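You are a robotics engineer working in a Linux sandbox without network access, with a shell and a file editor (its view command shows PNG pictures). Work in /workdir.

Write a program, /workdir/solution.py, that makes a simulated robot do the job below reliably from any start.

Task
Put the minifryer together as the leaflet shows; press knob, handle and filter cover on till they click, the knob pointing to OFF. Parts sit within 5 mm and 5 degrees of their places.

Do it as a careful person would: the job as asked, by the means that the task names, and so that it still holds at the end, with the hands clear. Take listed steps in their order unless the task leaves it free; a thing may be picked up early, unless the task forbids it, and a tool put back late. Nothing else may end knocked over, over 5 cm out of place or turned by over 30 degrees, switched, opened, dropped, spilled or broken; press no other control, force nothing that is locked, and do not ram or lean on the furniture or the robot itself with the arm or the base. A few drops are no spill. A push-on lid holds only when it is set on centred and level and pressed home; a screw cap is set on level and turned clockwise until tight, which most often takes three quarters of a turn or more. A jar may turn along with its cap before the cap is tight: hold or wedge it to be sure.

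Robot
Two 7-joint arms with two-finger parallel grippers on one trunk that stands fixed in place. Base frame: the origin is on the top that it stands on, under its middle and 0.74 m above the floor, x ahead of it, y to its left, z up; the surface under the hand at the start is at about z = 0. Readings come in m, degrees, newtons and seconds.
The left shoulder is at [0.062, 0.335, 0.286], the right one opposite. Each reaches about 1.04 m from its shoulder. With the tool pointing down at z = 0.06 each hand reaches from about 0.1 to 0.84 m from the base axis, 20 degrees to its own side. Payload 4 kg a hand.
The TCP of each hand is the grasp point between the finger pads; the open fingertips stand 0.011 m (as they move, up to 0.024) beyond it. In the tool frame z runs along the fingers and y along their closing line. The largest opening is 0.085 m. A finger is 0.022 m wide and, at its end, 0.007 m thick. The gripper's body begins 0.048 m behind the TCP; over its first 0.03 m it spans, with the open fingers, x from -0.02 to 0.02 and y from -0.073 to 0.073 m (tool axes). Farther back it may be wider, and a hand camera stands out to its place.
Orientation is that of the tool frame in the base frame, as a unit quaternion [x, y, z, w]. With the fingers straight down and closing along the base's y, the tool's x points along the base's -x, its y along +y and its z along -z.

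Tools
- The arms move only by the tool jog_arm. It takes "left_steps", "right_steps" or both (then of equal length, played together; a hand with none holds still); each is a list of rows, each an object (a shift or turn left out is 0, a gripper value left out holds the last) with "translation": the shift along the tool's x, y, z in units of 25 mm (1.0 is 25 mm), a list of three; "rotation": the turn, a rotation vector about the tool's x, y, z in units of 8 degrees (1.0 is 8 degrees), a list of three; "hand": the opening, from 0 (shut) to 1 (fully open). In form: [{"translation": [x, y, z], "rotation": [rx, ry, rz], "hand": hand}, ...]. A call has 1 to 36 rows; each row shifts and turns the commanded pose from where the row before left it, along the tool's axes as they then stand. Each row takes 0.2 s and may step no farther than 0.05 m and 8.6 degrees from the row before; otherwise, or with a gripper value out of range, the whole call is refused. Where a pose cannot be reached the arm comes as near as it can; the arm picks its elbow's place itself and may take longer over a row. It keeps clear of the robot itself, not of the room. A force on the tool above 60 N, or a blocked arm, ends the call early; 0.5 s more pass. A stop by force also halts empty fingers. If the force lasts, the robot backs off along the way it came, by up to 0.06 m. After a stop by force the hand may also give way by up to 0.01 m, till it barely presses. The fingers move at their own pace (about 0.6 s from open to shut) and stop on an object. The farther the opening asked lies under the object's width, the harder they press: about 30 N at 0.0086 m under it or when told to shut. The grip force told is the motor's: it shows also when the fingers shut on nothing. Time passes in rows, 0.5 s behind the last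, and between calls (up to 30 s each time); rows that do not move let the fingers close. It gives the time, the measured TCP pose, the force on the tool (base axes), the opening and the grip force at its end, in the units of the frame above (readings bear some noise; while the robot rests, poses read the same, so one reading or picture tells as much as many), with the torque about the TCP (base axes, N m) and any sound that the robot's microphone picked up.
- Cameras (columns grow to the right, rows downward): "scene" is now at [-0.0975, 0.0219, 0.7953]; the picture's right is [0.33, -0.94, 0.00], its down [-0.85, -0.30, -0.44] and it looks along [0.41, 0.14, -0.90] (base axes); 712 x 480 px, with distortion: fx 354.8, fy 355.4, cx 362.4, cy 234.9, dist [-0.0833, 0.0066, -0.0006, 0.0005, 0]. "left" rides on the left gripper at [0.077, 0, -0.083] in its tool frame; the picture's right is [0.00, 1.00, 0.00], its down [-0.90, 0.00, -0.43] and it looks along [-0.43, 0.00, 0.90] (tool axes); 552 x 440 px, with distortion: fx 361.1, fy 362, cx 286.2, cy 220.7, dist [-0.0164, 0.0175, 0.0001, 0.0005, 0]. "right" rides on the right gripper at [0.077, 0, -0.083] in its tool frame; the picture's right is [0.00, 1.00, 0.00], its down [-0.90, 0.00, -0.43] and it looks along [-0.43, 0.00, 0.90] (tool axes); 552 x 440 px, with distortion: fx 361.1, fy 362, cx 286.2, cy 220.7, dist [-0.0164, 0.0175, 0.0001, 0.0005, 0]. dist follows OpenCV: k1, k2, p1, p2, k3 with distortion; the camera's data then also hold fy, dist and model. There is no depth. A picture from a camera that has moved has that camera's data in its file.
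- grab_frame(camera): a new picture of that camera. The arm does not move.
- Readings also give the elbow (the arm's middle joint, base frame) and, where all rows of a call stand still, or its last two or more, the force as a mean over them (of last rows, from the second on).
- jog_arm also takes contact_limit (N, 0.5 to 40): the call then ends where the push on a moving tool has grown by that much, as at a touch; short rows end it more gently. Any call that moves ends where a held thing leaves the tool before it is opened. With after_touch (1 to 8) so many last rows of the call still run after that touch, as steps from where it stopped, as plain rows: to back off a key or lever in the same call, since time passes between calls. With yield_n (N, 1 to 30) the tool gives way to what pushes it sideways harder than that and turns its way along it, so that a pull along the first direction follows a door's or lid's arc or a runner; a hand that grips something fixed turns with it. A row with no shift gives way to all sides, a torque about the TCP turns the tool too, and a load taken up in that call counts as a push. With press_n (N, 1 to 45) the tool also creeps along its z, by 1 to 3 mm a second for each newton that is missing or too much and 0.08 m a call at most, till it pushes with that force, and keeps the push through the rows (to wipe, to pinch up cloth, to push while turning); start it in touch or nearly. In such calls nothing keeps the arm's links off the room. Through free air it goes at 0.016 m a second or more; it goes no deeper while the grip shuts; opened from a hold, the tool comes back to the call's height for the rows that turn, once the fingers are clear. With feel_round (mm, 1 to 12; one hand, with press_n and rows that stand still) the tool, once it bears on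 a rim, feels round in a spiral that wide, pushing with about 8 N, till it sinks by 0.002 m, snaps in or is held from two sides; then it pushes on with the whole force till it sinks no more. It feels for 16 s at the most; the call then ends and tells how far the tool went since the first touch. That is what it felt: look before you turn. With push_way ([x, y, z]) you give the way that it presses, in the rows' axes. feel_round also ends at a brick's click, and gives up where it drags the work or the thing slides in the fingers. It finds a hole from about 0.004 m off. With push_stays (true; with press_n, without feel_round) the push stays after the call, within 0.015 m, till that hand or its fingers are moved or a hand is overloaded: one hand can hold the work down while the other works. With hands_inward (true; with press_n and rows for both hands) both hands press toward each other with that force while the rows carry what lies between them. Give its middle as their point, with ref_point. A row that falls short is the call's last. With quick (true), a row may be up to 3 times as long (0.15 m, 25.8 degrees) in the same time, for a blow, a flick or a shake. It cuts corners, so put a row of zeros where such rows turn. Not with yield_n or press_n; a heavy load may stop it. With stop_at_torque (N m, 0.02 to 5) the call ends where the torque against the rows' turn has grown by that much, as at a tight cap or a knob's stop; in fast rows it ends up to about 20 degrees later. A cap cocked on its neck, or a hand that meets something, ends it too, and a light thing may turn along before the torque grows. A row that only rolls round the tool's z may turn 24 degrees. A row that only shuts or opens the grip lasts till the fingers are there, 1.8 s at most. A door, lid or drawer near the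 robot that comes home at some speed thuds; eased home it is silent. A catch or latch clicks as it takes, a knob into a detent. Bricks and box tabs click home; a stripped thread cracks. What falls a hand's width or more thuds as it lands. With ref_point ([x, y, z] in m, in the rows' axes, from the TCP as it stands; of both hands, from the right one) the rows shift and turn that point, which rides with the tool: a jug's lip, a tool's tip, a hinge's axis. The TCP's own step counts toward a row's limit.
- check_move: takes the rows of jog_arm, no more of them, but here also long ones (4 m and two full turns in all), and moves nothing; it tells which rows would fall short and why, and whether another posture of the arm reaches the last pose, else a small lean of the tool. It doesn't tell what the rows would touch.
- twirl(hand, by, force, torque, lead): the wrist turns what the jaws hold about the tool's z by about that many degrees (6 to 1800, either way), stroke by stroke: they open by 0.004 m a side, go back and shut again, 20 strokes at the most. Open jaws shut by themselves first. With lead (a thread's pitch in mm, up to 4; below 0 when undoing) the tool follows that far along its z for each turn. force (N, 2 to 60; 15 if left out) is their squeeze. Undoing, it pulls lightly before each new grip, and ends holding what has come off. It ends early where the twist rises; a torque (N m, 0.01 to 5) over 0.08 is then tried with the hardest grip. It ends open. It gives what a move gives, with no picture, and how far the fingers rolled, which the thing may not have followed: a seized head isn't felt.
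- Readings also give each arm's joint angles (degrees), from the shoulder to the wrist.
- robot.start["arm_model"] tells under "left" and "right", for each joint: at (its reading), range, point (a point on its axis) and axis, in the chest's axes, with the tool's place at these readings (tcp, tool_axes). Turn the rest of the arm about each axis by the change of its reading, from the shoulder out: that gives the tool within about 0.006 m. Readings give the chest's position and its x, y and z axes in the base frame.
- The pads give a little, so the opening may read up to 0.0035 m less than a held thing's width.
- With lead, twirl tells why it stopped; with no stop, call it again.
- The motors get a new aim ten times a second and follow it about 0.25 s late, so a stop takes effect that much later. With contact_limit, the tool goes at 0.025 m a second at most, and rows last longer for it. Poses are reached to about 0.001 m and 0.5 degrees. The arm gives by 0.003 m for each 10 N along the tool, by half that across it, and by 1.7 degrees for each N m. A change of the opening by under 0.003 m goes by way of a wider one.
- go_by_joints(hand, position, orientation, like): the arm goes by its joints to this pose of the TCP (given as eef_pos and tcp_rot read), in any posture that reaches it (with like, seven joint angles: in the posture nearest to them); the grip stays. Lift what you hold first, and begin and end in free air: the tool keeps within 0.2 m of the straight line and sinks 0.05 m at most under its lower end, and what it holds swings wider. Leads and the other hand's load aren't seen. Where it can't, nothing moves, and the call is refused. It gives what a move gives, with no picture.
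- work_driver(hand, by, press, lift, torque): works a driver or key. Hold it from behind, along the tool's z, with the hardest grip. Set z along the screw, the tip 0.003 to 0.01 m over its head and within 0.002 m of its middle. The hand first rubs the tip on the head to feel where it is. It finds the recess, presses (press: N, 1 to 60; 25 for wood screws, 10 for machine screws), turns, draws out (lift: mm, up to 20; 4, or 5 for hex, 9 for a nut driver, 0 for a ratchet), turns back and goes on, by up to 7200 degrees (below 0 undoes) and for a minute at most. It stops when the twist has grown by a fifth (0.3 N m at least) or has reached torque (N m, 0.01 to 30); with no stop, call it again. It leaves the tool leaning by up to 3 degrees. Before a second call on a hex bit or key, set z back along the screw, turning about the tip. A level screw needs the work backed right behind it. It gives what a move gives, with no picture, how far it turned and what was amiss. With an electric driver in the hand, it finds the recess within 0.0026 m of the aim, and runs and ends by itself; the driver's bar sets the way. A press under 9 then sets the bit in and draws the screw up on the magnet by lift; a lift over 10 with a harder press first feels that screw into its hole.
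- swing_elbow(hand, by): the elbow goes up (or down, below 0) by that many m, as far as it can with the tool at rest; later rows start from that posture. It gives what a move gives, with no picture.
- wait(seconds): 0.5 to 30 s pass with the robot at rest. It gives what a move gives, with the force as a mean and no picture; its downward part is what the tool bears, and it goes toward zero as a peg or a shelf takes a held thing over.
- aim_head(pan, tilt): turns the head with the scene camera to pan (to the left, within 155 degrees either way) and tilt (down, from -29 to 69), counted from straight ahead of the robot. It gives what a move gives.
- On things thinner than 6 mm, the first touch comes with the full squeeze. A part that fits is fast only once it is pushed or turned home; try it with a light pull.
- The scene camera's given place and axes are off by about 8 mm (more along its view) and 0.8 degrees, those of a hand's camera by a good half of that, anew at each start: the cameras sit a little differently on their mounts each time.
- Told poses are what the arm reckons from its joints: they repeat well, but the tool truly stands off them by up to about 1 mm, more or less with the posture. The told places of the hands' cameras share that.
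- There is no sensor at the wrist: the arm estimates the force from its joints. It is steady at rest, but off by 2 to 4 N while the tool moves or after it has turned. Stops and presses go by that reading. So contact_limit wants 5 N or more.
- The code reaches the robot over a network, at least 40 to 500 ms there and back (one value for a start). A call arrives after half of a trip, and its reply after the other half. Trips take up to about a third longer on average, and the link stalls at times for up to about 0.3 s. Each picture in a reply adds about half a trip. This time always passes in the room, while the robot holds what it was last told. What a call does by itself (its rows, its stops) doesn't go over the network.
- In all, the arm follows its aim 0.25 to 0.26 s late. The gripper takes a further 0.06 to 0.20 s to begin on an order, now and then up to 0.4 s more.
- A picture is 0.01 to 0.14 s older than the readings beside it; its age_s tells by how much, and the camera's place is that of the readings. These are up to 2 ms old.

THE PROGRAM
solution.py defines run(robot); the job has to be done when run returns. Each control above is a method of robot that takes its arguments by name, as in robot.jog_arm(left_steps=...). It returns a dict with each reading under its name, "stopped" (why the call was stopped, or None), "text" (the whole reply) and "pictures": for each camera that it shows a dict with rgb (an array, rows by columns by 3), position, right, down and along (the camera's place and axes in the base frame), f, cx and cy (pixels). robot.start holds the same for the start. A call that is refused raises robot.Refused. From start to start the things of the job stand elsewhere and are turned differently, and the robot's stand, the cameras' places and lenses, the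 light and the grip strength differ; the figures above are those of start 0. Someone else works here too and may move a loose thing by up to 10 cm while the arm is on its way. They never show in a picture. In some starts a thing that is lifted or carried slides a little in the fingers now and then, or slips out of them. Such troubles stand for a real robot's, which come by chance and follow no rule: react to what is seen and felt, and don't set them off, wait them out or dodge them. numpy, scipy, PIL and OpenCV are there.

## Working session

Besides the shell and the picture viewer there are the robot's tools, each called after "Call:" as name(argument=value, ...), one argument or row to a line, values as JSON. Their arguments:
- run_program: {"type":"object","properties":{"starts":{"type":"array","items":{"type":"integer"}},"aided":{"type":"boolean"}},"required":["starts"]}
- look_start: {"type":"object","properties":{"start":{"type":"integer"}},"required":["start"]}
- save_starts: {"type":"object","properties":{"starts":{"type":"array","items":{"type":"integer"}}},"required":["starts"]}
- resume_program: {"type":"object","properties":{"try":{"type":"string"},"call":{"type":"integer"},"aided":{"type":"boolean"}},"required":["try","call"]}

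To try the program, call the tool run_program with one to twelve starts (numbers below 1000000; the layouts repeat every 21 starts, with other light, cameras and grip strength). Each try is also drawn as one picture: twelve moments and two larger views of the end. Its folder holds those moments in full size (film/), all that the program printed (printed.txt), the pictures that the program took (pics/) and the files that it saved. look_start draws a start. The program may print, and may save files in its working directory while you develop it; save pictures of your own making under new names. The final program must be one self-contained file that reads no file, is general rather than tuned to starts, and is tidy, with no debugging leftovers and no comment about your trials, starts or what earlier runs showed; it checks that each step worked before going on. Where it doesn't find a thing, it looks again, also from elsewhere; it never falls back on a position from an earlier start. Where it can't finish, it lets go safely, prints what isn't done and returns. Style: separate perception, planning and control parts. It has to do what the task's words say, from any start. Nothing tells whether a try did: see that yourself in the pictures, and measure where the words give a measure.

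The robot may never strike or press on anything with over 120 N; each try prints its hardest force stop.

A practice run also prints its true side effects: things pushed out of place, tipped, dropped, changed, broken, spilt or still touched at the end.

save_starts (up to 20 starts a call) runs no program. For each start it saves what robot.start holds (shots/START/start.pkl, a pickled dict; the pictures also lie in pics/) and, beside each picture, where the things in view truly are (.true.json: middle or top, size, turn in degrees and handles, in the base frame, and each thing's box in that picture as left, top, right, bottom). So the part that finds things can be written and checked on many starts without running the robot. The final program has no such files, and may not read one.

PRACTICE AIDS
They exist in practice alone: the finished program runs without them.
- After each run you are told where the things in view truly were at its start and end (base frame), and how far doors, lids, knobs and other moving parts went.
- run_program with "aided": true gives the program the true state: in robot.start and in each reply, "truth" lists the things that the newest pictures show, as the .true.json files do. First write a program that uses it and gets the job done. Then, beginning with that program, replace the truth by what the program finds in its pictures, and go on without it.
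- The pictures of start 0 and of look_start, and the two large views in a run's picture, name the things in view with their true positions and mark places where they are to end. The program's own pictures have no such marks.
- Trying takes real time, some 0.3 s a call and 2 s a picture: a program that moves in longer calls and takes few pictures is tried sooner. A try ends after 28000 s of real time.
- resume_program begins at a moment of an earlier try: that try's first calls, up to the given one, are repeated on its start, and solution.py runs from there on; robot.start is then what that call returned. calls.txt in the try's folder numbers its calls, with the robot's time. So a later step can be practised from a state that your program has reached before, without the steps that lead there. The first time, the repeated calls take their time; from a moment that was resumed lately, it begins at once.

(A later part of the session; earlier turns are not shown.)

```bash
cd /workdir && cat src/24_scene.py src/11_parts.py dev/hooks.py dev/build.py
```

```text
AROUND = np.array([(0, 0), (4, 4), (-4, 4), (-4, -4), (4, -4)])  # first guesses, in mm from where a thing should be


def nearest_twin(part, frame, like):
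    return min((frame @ turn(Z, twin) for twin in part.twins), key=lambda twin: gap(twin, like)[1])


class Scene:
    """Where things stand, as far as the pictures have told."""

    def __init__(self, shoulders):
        self.stand = stand_shape(list(shoulders.values()))
        self.mounts = {side: np.zeros(6) for side in shoulders}
        self.places = {}
        self.fryer = [HOUSING]  # the parts that are together
        self.boards = []
        self.bounds = np.zeros((2, 3))  # of all the places where parts were seen

    def others(self, *parts):
        things = [(other.shape, place) for other, place in self.places.items() if other not in parts]
        return things + [(self.stand, np.eye(4))]

    def seat(self, part):
        """Where the part belongs, given where its host stands."""
        return level(self.places[part.host] @ part.seat)

    def home(self, part):
        """Where the part belongs, given where the housing stands."""
        return level(self.places[HOUSING]) if part is HOUSING else self.home(part.host) @ part.seat

    def misfit(self, part, seat):
        """The step from the seat to where the part is."""
        return step_between(seat, nearest_twin(part, self.places[part], seat))

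    def seated(self, part):
        limits = np.r_[np.array([10, 10, 3]) * MM, np.radians([3.5, 3.5, 10])]
        return np.all(np.abs(self.misfit(part, self.seat(part))) < limits)

    def astray(self, part):
        """How far a seated part is from its home, with a degree counted as a millimetre."""
        misfit = self.misfit(part, self.home(part))
        return max(np.linalg.norm(misfit[:2]), abs(np.degrees(misfit[5])) * MM)

    def support(self, part, frame, margin=0.0):
        """The height of the surface under a part, or None if the part lies across the edge of a board."""
        footprint = part.shape.bounds[None] + np.outer((-1, 1), (margin, margin, 0.05))
        for board, place in self.boards:
            if separation(footprint, level(frame), board.boxes, place) < 0:
                overhang = np.abs(extent(footprint, inverse(place) @ level(frame))) - board.bounds[1]
                return BOARD_THICKNESS if overhang[:, :2].max() < 0 else None
        return 0.0

    def settled(self, part, frame):
        """The pose at which a part seen at frame can rest, and the prior that keeps it resting."""
        height = self.support(part, frame, -1 * MM)
        if height is None or abs(frame[2, 3] - height) > 4 * MM or tilt_of(frame) > 15:
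            return frame, upright_prior(5, 5, 5, 5)
        return shift(z=height - frame[2, 3]) @ level(frame), upright_prior(5, 0.3, 0.2, 5)

    def survey(self, views):
        """Calibrates the hands' cameras, and finds the parts and the boards that they may lie on."""
        marks = []
        for part in PLAINEST_FIRST[:2]:
            fit = max((find(part.shape, [view], []) for view in views), key=lambda f: f.score * f.cover)
            if fit.evidence > part.threshold:
                marks.append((part.shape, fit.frame, upright_prior(10, 10, 5, 5)))
        _, self.mounts = calibrate(views, marks, self.mounts, WIDE[:1] + WIDE)
        self.places, self.boards = {}, []
        for part in PLAINEST_FIRST:
            self.locate(part, views)
        for board in board_shape(330), board_shape(300):
            fit = find(board, views, self.others() + self.boards, upright_prior(4, 4, 0.1, 3))
            if fit.evidence > 0.58:
                self.boards.append((board, shift(z=-fit.frame[2, 3]) @ level(fit.frame)))
        marks = [(part.shape, *self.settled(part, place)) for part, place in self.places.items()]
        places, self.mounts = calibrate(views, marks, self.mounts, FINE)
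        self.places = dict(zip(self.places, places))

    def locate(self, part, views):
        """Looks for a part that stands on the table."""
        others = self.others(part)
        fit = orient(part.shape, find(part.shape, views, others).frame, views, others, part.lookalike)
        if fit.evidence > part.threshold:
            self.accept(part, fit, views)

    def find_fallen(self, part, views):
        """The best fit of a part that may lie anyhow and anywhere."""
        others, seat = self.others(part), self.seat(part)
        floors = [TABLE] + [apply(place, other.floor * Z) + np.outer((-0.09, 0.09), X + Y)
                            for other, place in self.places.items() if other.floor]
        fits = [find(part.shape, views, others, upright_prior(5, 5, 12, 12), rest, floor)
                for rest in ((0, 0), *part.rests) for floor in floors]
        guesses = [seat @ shift(x * MM, y * MM, z) for x, y in AROUND for z in (0, part.entry)]
        fits.append(best_fit(part.shape, guesses, views, upright_prior(4, 4, 5, 5), others))
        fits.sort(key=lambda fit: -fit.evidence)
        fits += [orient(part.shape, fit.frame, views, others, part.lookalike, roll)
                 for fit in fits[:2] for roll in range(0, 360, 90)]
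        return max(fits, key=lambda fit: fit.evidence + 0.01 * fit.frame[2, 2])

    def accept(self, part, fit, views):
        """Enters a part that was found."""
        if self.boards:
            guess, stiffness = self.settled(part, fit.frame)
            resting = fit_edges(part.shape, guess, views, stiffness, self.others(part))
            fit = resting if resting.score > fit.score - 0.06 else fit
        self.places[part] = fit.frame
        low, high = extent(part.shape.boxes, fit.frame)
        self.bounds = np.minimum(self.bounds[0], low), np.maximum(self.bounds[1], high)

    def track(self, part, views, stiffness=upright_prior(1.5, 0.5, 0.7, 3)):
        """Refines the place of a part; tells whether it still stands there."""
        fit = fit_edges(part.shape, self.places[part], views, stiffness, self.others(part))
        if fit.cover < 0.1:
            return True
        if fit.score < 0.85 * part.threshold:
            return False
        self.places[part] = fit.frame
        return True

    def body(self, parts):
        """The shape of parts that move as one, in the frame of the first."""
        frame = self.places[parts[0]]
        return merge([(part.shape, nearest_twin(part, self.places[part], frame)) for part in parts], frame)

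    def put(self, parts, frame):
        first = self.places[parts[0]]
        self.places.update({part: frame @ nudge(step_between(first, self.places[part])) for part in parts})

    def track_fryer(self, views, follow=True):
        """Follows the parts that are together as one body; tells whether they are about where they were."""
        whole, frame, others = self.body(self.fryer), self.places[HOUSING], self.others(*self.fryer)
        fit = fit_edges(whole, frame, views, upright_prior(1, 0.3, 0.1, 0.5), others, FINE)
        if fit.cover < 0.2:
            return True
        guesses = [frame @ shift(x * MM, y * MM) for x, y in AROUND[:1 if fit.score > 0.55 else None] * 2]
        moved = best_fit(whole, guesses, views, upright_prior(4, 0.3, 0.1, 2), others)
        fit = moved if moved.score > fit.score + 0.06 / min(fit.cover, 1) else fit
        if follow and fit.score > 0.33:
            self.put(self.fryer, fit.frame)
        return fit.score > 0.33

    def locate_fryer(self, views):
        """Looks for the parts that are together anywhere in the views; tells whether they were found."""
        whole, others = self.body(self.fryer), self.others(*self.fryer)
        fit = orient(whole, find(whole, views, others, upright_prior(4, 4, 1, 4)).frame, views, others, 90)
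        if fit.evidence > 0.4:
            self.put(self.fryer, fit.frame)
        return fit.evidence > 0.4

    def track_seated(self, parts, views):
        """Sees where parts that move as one have come to lie near their seat; tells whether they were seen."""
        whole, left, others = self.body(parts), self.places[parts[0]], self.others(*parts)
        seat = nearest_twin(parts[0], self.seat(parts[0]), left)
        fit = best_fit(whole, [seat @ shift(x * MM, y * MM) for x, y in AROUND], views, upright_prior(3, 0.3, 0.1, 2), others)
        askew = best_fit(whole, [left, fit.frame, seat @ shift(z=7 * MM)], views, upright_prior(4, 6, 6, 4), others)
        fit = askew if askew.score > fit.score + 0.06 else fit
        self.put(parts, fit.frame)
        return fit.score > 0.7 * parts[0].threshold

    def inspect(self, part, views):
        """Sees how a part sits that has just been put on the fryer; tells whether both were seen."""
        parts = [part]
        if part is HANDLE:
            parts.insert(0, BASKET)
            self.places[BASKET] = level(self.places[HANDLE]) @ inverse(HANDLE.seat)
        for _ in range(2):
            seen = self.track_fryer(views)
            if parts[0].host is not HOUSING:
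                self.track(part.host, views)
            seen &= self.track_seated(parts, views)
        return seen

    def track_held(self, part, held, view):
        """The pose in the tool frame of a part in the fingers, which was last at held; None if it is not seen."""
        pads = shift(z=fingertip(view.opening) - 8 * MM)
        view, fingers = view.unmasked()
        others, about = self.others(part) + [fingers], inverse(held) @ pads
        best = fit_edges(part.shape, view.tool @ held, [view], prior((1, 1, 0.3), (0.7, 1, 1), about), others, FINE)
        slides = [(0, 0, 0)]
        if best.score < part.threshold:
            slides = itertools.product((0, -7, 7), (0, 7), (0, -10, 10))
        for x, z, swing in slides:
            guess = view.tool @ pads @ shift(x * MM, 0, z * MM) @ turn(Y, swing) @ inverse(about)
            fit = fit_edges(part.shape, guess, [view], prior((4, 1.5, 4), (3, 6, 3), about), others, WIDE)
            if fit.score - 0.04 > best.score:
                best = replace(fit, score=fit.score - 0.04)
        if best.score < 0.6 * part.threshold:
            return None
        self.places[part] = best.frame
        return inverse(view.tool) @ best.frame


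# Every part stands on z = 0 of its own frame. In the finished fryer all frames are
# parallel, with +y toward the control head and -x toward its OFF mark.

def housing_shape():
    shape = Shape(5)
    shape.hoop(span(81.8), span(86.7), 117.3, 14.0, 1.7)
    shape.block(span(83), span(88), (14, 116), ANY, corner=9.5, solid=False, ends=())
    shape.tub(82, 87, (8, 117), 14, 2)
    shape.block(span(85.5), span(90.5), (0, 14.0), DARK, radius=3, corner=5.0)
    shape.spacing = 3
    shape.block(span(20.0), (-127.9, -88), (97.0, 124.0), DARK, radius=4.7)
    socket = span(34.5), (87, 136.2), (8.0, 100.0)
    shape.block(*socket, DARK, solid=False, ends=(1,))
    shape.walls(*socket, 3)
    return shape


def pan_shape():
    shape = Shape(5)
    flange = span(84.0), span(89.0), (98.8, 99.8)
    shape.block(*flange, DARK, corner=22.0, solid=False)
    shape.ring(span(72.9), span(77.9), flange[2][1], 11.2, CREASE, ANY, out=-1)
    shape.block(span(72.6), span(78.0), (0, 96), DARK, radius=4.0, corner=14.0, solid=False, ends=(-1,))
    shape.tub(83, 88, (98, 99), 22, 9)
    shape.tub(74, 79, (1, 98), 13, 1)
    shape.box(span(69), span(74), (1, 3))
    shape.halo = 3 * MM
    return shape


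def head_shape():
    shape = Shape(4)
    waist, top = 71.0, 146.0
    shape.block(span(49.6), span(22.7), (waist, top), DARK, radius=4.7)
    shape.block(span(29.0), span(17.8, -0.6), (0, waist), DARK, radius=1.5, ends=(-1,))
    riser, back, arm, floor = 20.0, -46.0, 98.5, 4.5
    wide, narrow, tip = 54.0, 20.0, -172.6
    half = [(riser, -20, arm), (riser, back, arm), (riser, back, floor), (wide, -64.0, floor),
            (wide, tip, floor), (narrow, tip, floor), (narrow, -86.0, floor)]
    shape.wire(half + [(-x, y, z) for x, y, z in reversed(half)], 2.5, 8)
    shape.spacing = 2
    shaft = 2.8
    shape.block(span(shaft), span(shaft), (top, 154.0), ANY, corner=shaft, ends=(1,))
    shape.spot(40.4, -11.2, top + 0.5, 2.7, RED)
    shape.spacing, ink = 1.2, top + 0.3
    shape.loop((-35.6, -29.9), (-2.9, 3.2), ink, 1.3)
    for x in (-28.9, -23.9):
        shape.ring((x, x + 1.3), (-2.6, 3.0), ink, 0, PAINT, LIGHT)
        for y, out in ((3.0, Y), (2.0, -Y), (0.3, Y), (-0.7, -Y)):
            shape.line((x + 2, y, ink), (x + 5, y, ink), Z, out, 0, PAINT, LIGHT)
    shape.ring((20.8, 22.7), (-3.4, 3.4), ink, 0, PAINT, LIGHT)
    shape.loop((24.7, 29.5), (-1.2, 3.7), ink, 1.5)
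    shape.loop((30.4, 35.2), (-3.4, 3.7), ink, 1.5)
    shape.loop((19.1, 22.8), (12.2, 17.1), ink, 1.3)
    return shape


def knob_shape():
    shape = Shape(2)
    disc, waist, top = 16.0, 10.3, 22.3
    shape.block(span(disc), span(disc), (0, waist), RED, radius=1.2, corner=disc)
    shape.block(span(15.0), span(6.0), (waist, top), RED, radius=2.5, ends=(1,))
    shape.spacing = 1
    shape.spot(0, 0, 0, 3.0, DARK, up=-1)
    shape.ring((-13.5, -1.9), span(1.2), top, 0, PAINT, PALE)
    return shape


def basket_shape():
    shape = Shape(4)
    shape.hoop(span(63.0), span(63.0), 60.5, 10.8, 1.0)
    shape.walls(span(64), span(64), (0, 60), 4, opaque=False)
    shape.box(span(60), span(60), (0, 2), opaque=False)
    shape.mesh = np.array(list(itertools.product(range(-54, 55, 27), range(-54, 55, 27), (8, 56)))) * MM
    shape.spacing = 2
    strap, root, tip, under, deck = span(10.8), -62.8, -121.8, 89.0, 91.0
    shape.block(strap, (root - 2.0, root), (64, under), ANY, ends=())
    shape.block(strap, (tip, root), (under, deck), ANY)
    shape.block(span(7.0), span(5.0, -108.0), (deck, 103.3), ANY, radius=2.0, ends=(1,))
    return shape


def handle_shape():
    shape = Shape(3)
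    top = 18.0
    shape.block(span(12.8), (-84.7, 11.7), (0, top), DARK, radius=2.5)
    shape.spacing = 2
    shape.spot(0, 0, top + 0.7, 6.9, RED)
    shape.ring(span(7.2), span(5.1), 0, 0, PAINT, DARK, up=-1)
    return shape


def lid_shape():
    shape = Shape(5)
    deck = 26.0
    shape.block(span(83.1), span(88.1), (6.7, deck), ANY, kind=CREASE)
    shape.box(span(70), span(75), (0, 6), opaque=False)
    shape.spacing = 3
    shape.block(span(40.0), span(8.0, -8.0), (deck, 52.0), DARK, radius=4.2, ends=(1,))
    shape.ring(span(50.0), (-76.0, -30.0), deck + 0.6, 0, PAINT, DARK)
    vent, wide, deep, wall, mouth, top = 52.0, 33.0, 23.0, 3.0, 12.0, 35.5
    for sx in (-1, 1):
        owner = shape.box((sx * wide, sx * (wide - wall)), span(deep, vent), (deck, top))
        for z, up in ((deck, -Z), (top, Z)):
            for x, y, out in ((wide, deep, sx * X), (wide - wall, deep - wall, -sx * X)):
                shape.line((sx * x, vent - y, z), (sx * x, vent + y, z), up, out, 0, OUTLINE, DARK, owner)
        for sy in (-1, 1):
            owner = shape.box((sx * mouth, sx * wide), (vent + sy * deep, vent + sy * (deep - wall)), (deck, top))
            for z, up in ((deck, -Z), (top, Z)):
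                for x, y, out in ((wide, deep, sy * Y), (wide - wall, deep - wall, -sy * Y)):
                    ends = (sx * mouth, vent + sy * y, z), (sx * x, vent + sy * y, z)
                    shape.line(*ends, up, out, 0, OUTLINE, DARK, owner)
    for slot in range(-5, 6, 2):
        shape.ring(span(2.5, slot * 4.2), span(14.2, vent), deck + 0.4, 2, PAINT, DARK)
    return shape


def filter_shape():
    shape = Shape(2)
    shape.block(span(28.2), span(18.2), (0, 8.6), ANY, kind=CREASE)
    return shape


def cover_shape():
    shape = Shape(3)
    top = 13.0
    shape.block(span(36.0), span(26.0), (11, top), ANY, kind=CREASE, ends=(1,))
    shape.block(span(36.0), span(26.0), (0, 11), ANY, corner=3.0, ends=(-1,))
    shape.ring(span(33.6), span(23.6), 0, 0, PAINT, DARK, up=-1)
    for slot in range(-5, 6, 2):
        shape.ring(span(2.6, slot * 4.2), span(14.4), top + 0.7, 2, PAINT, DARK)
    return shape


BOARD_THICKNESS = 8 * MM


def board_shape(width):
    shape = Shape(10)
    shape.block(span(width / 2), span(170), (0, BOARD_THICKNESS / MM), ANY, kind=CREASE, ends=(1,))
    return shape


# development-only logging, exec'd at the end of solution.py
import pickle as _pk, os as _os, time as _time, traceback as _tb
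_os.makedirs('v',exist_ok=True); _LOG=open('log.txt','w',buffering=1); _J={'n':0,'t':0,'truth':{}}
np.set_printoptions(suppress=True,linewidth=200)
_NAMES={'minifryer housing':(HOUSING,-4.5,62),'oil pan':(PAN,0,50),'control head':(HEAD,76.5,77),'small fry basket':(BASKET,28.5,52),'minifryer lid':(LID,0,26),'grease filter':(FILTER,0,4.5),'heat knob':(KNOB,0,11),'basket handle':(HANDLE,36.5,9),'filter cover':(COVER,0,6.5)}
def _log(*a): print('%6.1f'%_J['t'],*a,file=_LOG)
def _st(s): return '(%.1f %.1f %.1f | %.1f %.1f %.1f)'%(*(s[:3]*1e3),*np.degrees(s[3:]))
def _err(p,T):
    if p not in _J['truth']: return ''
    c,yaw,tilt,y,z=_J['truth'][p]; e=(apply(T,np.array([0,-y,z])*MM)-c)*1e3; per=360/len(p.twins)
    return 'err(%.1f %.1f %.1f yaw %.1f tilt %.1f/%d)'%(*e,(yaw_of(T)-yaw+per/2)%per-per/2,tilt_of(T),tilt)
def _tp(p): c,yaw,tilt,y,z=_J['truth'][p]; return shift(*c)@turn(Z,yaw)@shift(0,y*MM,-z*MM)
def _true(p,host=None):
    if p not in _J['truth'] or p.host not in _J['truth']: return ''
    s=_tp(p.host)@p.seat if host is None or p.host is HOUSING else _tp(HOUSING)@p.host.seat@p.seat
    d=step_between(s,nearest_twin(p,_tp(p),s)); return 'TRUE(%.0f %.0f %.0f yaw %.0f tilt %d)'%(*(d[:3]*1e3),np.degrees(d[5]),_J['truth'][p][2])
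def _state():
    j=_J.get('job')
    if j: _pk.dump(dict(places={p.name:T for p,T in j.scene.places.items()},mounts=j.scene.mounts,fryer=[p.name for p in j.scene.fryer],boards=[(s.boxes,f) for s,f in j.scene.boards],bounds=j.scene.bounds,side=j.crew.hand.side,calls=_J.get('calls')),open('v/%03d.state'%_J['n'],'wb'))
def _wrap(cls,name,after=None,before=None):
    f=getattr(cls,name,None)
    if f is None: return
    def g(self,*a,**k):
        b=before(self,*a,**k) if before else None
        r=f(self,*a,**k)
        if after: after(self,r,b,*a,**k)
        return r
    setattr(cls,name,g)
def _call(h,r,b,control,**k):
    R=h.reply; _J['t']=R['t']; _J['calls']=_J.get('calls',0)+1; s=h.side; rows=k.get(s+'_steps',[{}]); opt={a:v for a,v in k.items() if a in('contact_limit','press_n','feel_round')}
    if 'hand' in rows[0]: opt['hand']=round(rows[0]['hand']*85)
    if opt or r or R.get('heard'): _log('    #%d'%_J['calls'],s[0],control,opt,'z %.1f w %.1f'%(1e3*h.tool[2,3],1e3*h.width),'F',R[s+'_wrist_force'],'G',R[s+'_finger_force'],'HEARD '+str(R['heard']) if R.get('heard') else '',('STOP '+r[:110]) if r else '')
_wrap(Hand,'call',_call)
class _Tap:
    def __init__(s,r): s.r=r
    def __getattr__(s,k): return getattr(s.r,k)
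    def grab_frame(s,camera):
        r=s.r.grab_frame(camera=camera); _state(); _J['n']+=1; _J['calls']+=1; h=_J['job'].crew.hands.get(camera)
        for t in r.get('truth') or []:
            if t['name'] in _NAMES: p,y,z=_NAMES[t['name']]; _J['truth'][p]=(np.array(t['centre']),t['yaw'],t['tilt'],y,z)
        _pk.dump({**r['pictures'][camera],'hand':camera,'width':h and h.width,'truth':r.get('truth'),'q':h and h.reply[camera+'_joint angles']},open('v/%03d.pkl'%_J['n'],'wb')); return r
_fe=fit_edges
def fit_edges(*a,**k):
    f=_fe(*a,**k); _J.setdefault('fits',[]).append(f); return f
def _pp(p): return p if isinstance(p,Part) else p[0] if isinstance(p[0],Part) else HOUSING
def _b(s,p,*a,**k): _J['fits']=[]; return s.places.get(_pp(p))
def _sc(): return ' '.join('%.2f/%.1f'%(f.score,f.cover) for f in sorted(_J['fits'],key=lambda f:-f.evidence*(len(_J['fits'])>3))[:3])
def _a(tag):
    def f(s,r,b,p,*a,**k):
        p=_pp(p); T=s.places.get(p)
        _log('  v%d'%_J['n'],tag,p.name,'%.2f/%.1f at %s tilt %.0f'%(r.score,r.cover,r.frame[:3,3].round(3),tilt_of(r.frame)) if isinstance(r,Fit) else bool(r),_sc(),_st(step_between(b,T)) if b is not None and T is not None else '',_err(p,T) if T is not None else '')
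    return f
for _n in ('track','accept','find_fallen','track_fryer','locate_fryer','track_seated'): _wrap(Scene,_n,_a(_n),_b)
_wrap(Scene,'track_held',lambda s,r,b,p,held,v,*a:_log('  v%d'%_J['n'],'held',p.name,_sc(),_st(step_between(held,r)) if r is not None else None,'w %.1f'%(1e3*v.opening),_err(p,s.places[p])),_b)
_wrap(Planner,'plan',lambda s,r,b,*a,**k:_log('PLAN',s.part.name,r and '%s grip %d lean %.0f cost %.1f %s'%(r.side,s.part.grips.index(r.grip) if r.grip in s.part.grips else -1,180-tilt_of(r.grip.take),r.cost,'seat' if r.seats else 'RELAY')))
_wrap(RightingPlanner,'plan_righting',lambda s,r,b,T:_log('PLAN',s.part.name,'RIGHTING tilt %.0f'%tilt_of(T),r and '%s w%.0f lean %.0f cost %.1f %s'%(r.side,r.grip.width*1e3,180-tilt_of(T@r.grip.take),r.cost,'PASS' if r.then else 'one')))
_wrap(Scene,'inspect',lambda s,r,b,p,*a,**k:_log('DONE',p.name,_st(s.misfit(p,s.home(p))),_true(p,HOUSING)))
_wrap(Job,'centre',None,lambda s,p:_log('CENTRE',p.name))
def _si(self,msg): Exception.__init__(self,msg); _log('SETBACK',msg)
Setback.__init__=_si
def run(robot):
    t0=_time.time(); job=_J['job']=Job(_Tap(robot))
    if _os.path.exists('/workdir/dev/resume.state') and robot.start['t']>0:
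        d=_pk.load(open('/workdir/dev/resume.state','rb')); P={p.name:p for p in PLAINEST_FIRST}; S=job.scene
        S.places={P[k]:T for k,T in d['places'].items()}; S.mounts=d['mounts']; S.fryer=[P[k] for k in d['fryer']]; S.bounds=d['bounds']
        S.boards=[(board_shape(round(b[0,1,0]*2e3)),f) for b,f in d['boards']]; job.crew.hand=job.crew.hands[d['side']]; job.survey=lambda:None
        for k,h in job.crew.hands.items(): h.mount_error=nudge(S.mounts[k])
    try: job.run()
    except Exception: _log(_tb.format_exc()); print(_tb.format_exc()[-600:])
    _state(); _log('END real %.0f s'%(_time.time()-t0),*[p.name+' '+_true(p,HOUSING) for p in STEPS if _J['truth']])
import sys,glob
s=''.join(open(f).read() for f in sorted(glob.glob('/workdir/src/*.py')))
if 'dev' in sys.argv: s+="\n\nexec(open('/workdir/dev/hooks.py').read())\n"
for a in sys.argv[2:]: s+="exec(open('/workdir/dev/%s').read())\n"%a
open('/workdir/solution.py','w').write(s); compile(s,'solution.py','exec'); print(len(s.splitlines()),'lines')
```

```bash
cd /workdir && python dev/build.py dev && wc -l solution.py
```

```text
2014 lines
2014 solution.py
```

Call:
run_program(
  starts=[83,84],
  aided=true,
)

```text
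start 83: the program ran to its end; ended at 766 s after 397 calls; force stops 0; side effects: none; picture: runs/023_start83/film.png
truly, at the start (base frame, m): minifryer housing middle [0.246, 0.142, 0.062], turned -92.0 degrees; oil pan middle [0.276, 0.484, 0.058], turned -88.0 degrees; control head middle [0.518, -0.373, 0.082], turned 2.0 degrees; small fry basket middle [0.444, 0.404, 0.06], turned -178.0 degrees; minifryer lid middle [0.435, -0.101, 0.034], turned -90.0 degrees; grease filter middle [0.176, -0.221, 0.01], turned 153.0 degrees; heat knob middle [0.273, -0.038, 0.019], turned -126.0 degrees; basket handle middle [0.269, 0.341, 0.017], turned -39.0 degrees; filter cover middle [0.314, -0.408, 0.007], turned -101.0 degrees; minifryer leaflet middle [0.647, 0.12, 0.133], turned -89.0 degrees; blue prep board middle [0.365, -0.171, 0.004], turned -90.0 degrees
truly, at the end (base frame, m): minifryer housing middle [0.246, 0.142, 0.062], turned -92.0 degrees; oil pan middle [0.242, 0.141, 0.071], turned -92.0 degrees; control head middle [0.279, 0.141, 0.105], turned -92.0 degrees; small fry basket middle [0.209, 0.142, 0.086], turned -92.0 degrees; minifryer lid middle [0.241, 0.14, 0.14], turned -92.0 degrees; grease filter middle [0.294, 0.138, 0.145], turned 87.0 degrees; heat knob middle [0.353, 0.138, 0.187], turned -93.0 degrees; basket handle middle [0.093, 0.146, 0.136], turned -92.0 degrees; filter cover middle [0.293, 0.138, 0.147], turned -92.0 degrees

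start 84: the program ran to its end; ended at 915 s after 531 calls; force stops 0; side effects: none; picture: runs/023_start84/film.png
truly, at the start (base frame, m): minifryer housing middle [0.4, 0.184, 0.062], turned -90.0 degrees; oil pan middle [0.183, 0.585, 0.058], turned 7.0 degrees; control head middle [0.561, -0.297, 0.084], turned 98.0 degrees; small fry basket middle [0.439, 0.491, 0.06], turned -175.0 degrees; minifryer lid middle [0.435, -0.051, 0.034], turned -90.0 degrees; grease filter middle [0.178, 0.018, 0.01], turned 14.0 degrees; heat knob middle [0.131, -0.146, 0.011], turned 107.0 degrees; basket handle middle [0.22, 0.214, 0.009], turned 25.0 degrees; filter cover middle [0.251, -0.292, 0.013], turned -170.0 degrees; minifryer leaflet middle [0.65, 0.193, 0.133], turned -89.0 degrees; blue prep board middle [0.365, -0.121, 0.004], turned -90.0 degrees
truly, at the end (base frame, m): minifryer housing middle [0.4, 0.184, 0.062], turned -90.0 degrees; oil pan middle [0.395, 0.184, 0.071], turned 90.0 degrees; control head middle [0.434, 0.183, 0.105], turned -90.0 degrees; small fry basket middle [0.363, 0.183, 0.087], turned -90.0 degrees; minifryer lid middle [0.397, 0.184, 0.14], turned -90.0 degrees; heat knob middle [0.509, 0.184, 0.187], turned -91.0 degrees; basket handle middle [0.247, 0.182, 0.136], turned -90.0 degrees; filter cover middle [0.449, 0.184, 0.147], turned -90.0 degrees
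Trying again: the pan would not go home
Trying again: the control head is not where it was
```

```bash
cd /workdir/dev && python ev.py '023_*' 2>&1 | cut -c1-220; grep -E "DONE|CENTRE|PLAN|SETBACK|END" ../runs/023_start83/log.txt | cut -c1-330;  grep -E "DONE|CENTRE|PLAN|SETBACK|END" ../runs/023_start84/log.txt | cut -c1-330
```

```text
83 | pan L10/23 c3.4 ctr | head R16/0 c0.1 ctr | knob L16/0 c0.1 | basket L16/0 c0.2 | handle L15/10 c1.2 feel+ | lid L5/0 c0.1 | filter L4/10 c0.5 | cover R15/10 c0.8 => worst 2.4 mm 1 deg
84 | pan L6/17 c0.9 v14 slid 7/3 v16 slid 6/2 feel feel 205.3 !the pan would not go home! | pan L0/17 c0.9 ctr | head R15/10 c0.8 363.2 !the control head is not where it was! | head R6/10 c0.7 feel ctr | knob L5/0 c0.2 |
  93.2 PLAN pan left grip 10 lean 23 cost 3.4 seat
 198.5 DONE pan (2.0 0.5 -0.5 | 0.0 -0.0 -0.1) TRUE(2 1 -0 yaw 0 tilt 0)
 198.5 CENTRE pan
 237.7 DONE pan (-0.4 0.8 -0.5 | 0.1 0.1 -0.2) TRUE(0 1 -0 yaw 0 tilt 0)
 237.7 PLAN control head right grip 16 lean 0 cost 0.1 seat
 308.6 DONE control head (-0.5 4.2 0.9 | 1.7 -0.4 -0.2) TRUE(-1 1 0 yaw 0 tilt 1)
 308.6 CENTRE control head
 356.5 DONE control head (-1.9 1.2 1.1 | 0.4 -0.1 0.1) TRUE(-0 1 0 yaw 0 tilt 1)
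 356.5 PLAN knob left grip 16 lean 0 cost 0.1 seat
 419.6 DONE knob (-1.4 -0.8 0.7 | 0.1 -0.0 0.5) TRUE(0 -1 2 yaw -1 tilt 1)
 419.6 PLAN basket left grip 16 lean 0 cost 0.2 seat
 492.4 DONE basket (0.3 -2.6 -0.4 | -0.0 -0.0 -1.3) TRUE(1 -4 -1 yaw -1 tilt 0)
 492.4 PLAN handle left grip 15 lean 10 cost 1.2 seat
 559.9 DONE handle (0.0 1.1 -0.6 | -0.6 0.3 -0.1) TRUE(1 0 1 yaw 0 tilt 0)
 559.9 PLAN lid left grip 5 lean 0 cost 0.1 seat
 627.4 DONE lid (1.0 -0.0 -0.9 | -0.1 -0.1 -0.1) TRUE(2 -0 0 yaw 0 tilt 0)
 627.4 PLAN filter left grip 4 lean 10 cost 0.5 seat
 691.4 DONE filter (1.1 1.3 -0.2 | 0.0 -0.0 -0.5) TRUE(2 1 1 yaw -1 tilt 0)
 691.4 PLAN filter cover right grip 15 lean 10 cost 0.8 seat
 760.1 DONE filter cover (1.0 0.5 -0.8 | 0.1 0.0 -0.1) TRUE(2 -0 1 yaw 0 tilt 0)
 766.0 END real 735 s pan TRUE(1 1 -0 yaw 0 tilt 0) control head TRUE(-0 1 0 yaw 0 tilt 1) knob TRUE(0 -1 2 yaw -1 tilt 1) basket TRUE(1 1 -1 yaw 0 tilt 0) handle TRUE(1 0 1 yaw 0 tilt 0) lid TRUE(2 -0 0 yaw 0 tilt 0) filter TRUE(2 1 1 yaw -1 tilt 0) filter cover TRUE(2 -0 1 yaw 0 tilt 0)
  85.7 PLAN pan left grip 6 lean 17 cost 0.9 seat
 205.3 SETBACK the pan would not go home
 230.7 PLAN pan left grip 0 lean 17 cost 0.9 seat
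 316.2 DONE pan (-3.2 -0.5 -0.2 | 0.0 0.0 -0.1) TRUE(-3 1 -0 yaw -0 tilt 0)
 316.2 CENTRE pan
 347.2 DONE pan (-0.1 -0.5 -0.3 | 0.0 -0.0 0.0) TRUE(0 -1 -0 yaw -0 tilt 0)
 347.2 PLAN control head right grip 15 lean 10 cost 0.8 seat
 363.2 SETBACK the control head is not where it was
 387.0 PLAN control head right grip 6 lean 10 cost 0.7 seat
 476.7 DONE control head (-2.0 3.1 0.5 | 0.2 0.2 -0.3) TRUE(-1 3 1 yaw 0 tilt 0)
 476.7 CENTRE control head
 520.3 DONE control head (-0.9 1.8 1.2 | 0.4 0.1 0.5) TRUE(1 2 -0 yaw 0 tilt 1)
 520.3 PLAN knob left grip 5 lean 0 cost 0.2 seat
 577.3 DONE knob (-0.7 0.5 1.3 | 0.1 -0.0 -0.8) TRUE(0 0 2 yaw -1 tilt 1)
 577.3 PLAN basket left grip 16 lean 0 cost 0.2 seat
 641.7 DONE basket (1.0 -3.6 0.3 | -0.1 -0.0 -0.2) TRUE(2 -4 -0 yaw 0 tilt 0)
 641.7 PLAN handle right grip 16 lean 0 cost 0.1 seat
 702.1 DONE handle (0.5 0.5 0.3 | -0.5 0.7 0.5) TRUE(2 0 1 yaw 0 tilt 0)
 702.1 PLAN lid left grip 5 lean 0 cost 0.1 seat
 764.7 DONE lid (-1.8 -1.8 1.0 | -0.6 -0.1 0.3) TRUE(-1 -2 1 yaw 0 tilt 1)
 764.7 CENTRE lid
 798.1 DONE lid (0.5 0.9 -0.2 | -0.2 -0.1 -0.1) TRUE(1 1 0 yaw 0 tilt 0)
 798.1 PLAN filter left grip 4 lean 10 cost 0.5 seat
 853.6 DONE filter (-0.5 2.3 0.8 | 0.0 -0.0 -0.4) TRUE(0 2 0 yaw -1 tilt 0)
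 853.6 PLAN filter cover left grip 18 lean 20 cost 1.7 seat
 910.9 DONE filter cover (0.5 1.1 -0.1 | 0.1 -0.0 0.6) TRUE(0 2 0 yaw 0 tilt 0)
 915.2 END real 879 s pan TRUE(0 -1 -0 yaw -0 tilt 0) control head TRUE(1 2 -0 yaw 0 tilt 1) knob TRUE(0 0 2 yaw -1 tilt 1) basket TRUE(1 1 -0 yaw 0 tilt 0) handle TRUE(2 0 1 yaw 0 tilt 0) lid TRUE(0 2 0 yaw 0 tilt 0) filter TRUE(-1 3 0 yaw -0 tilt 0) filter cover TRUE(0 2 0 yaw 0 tilt 0)
```

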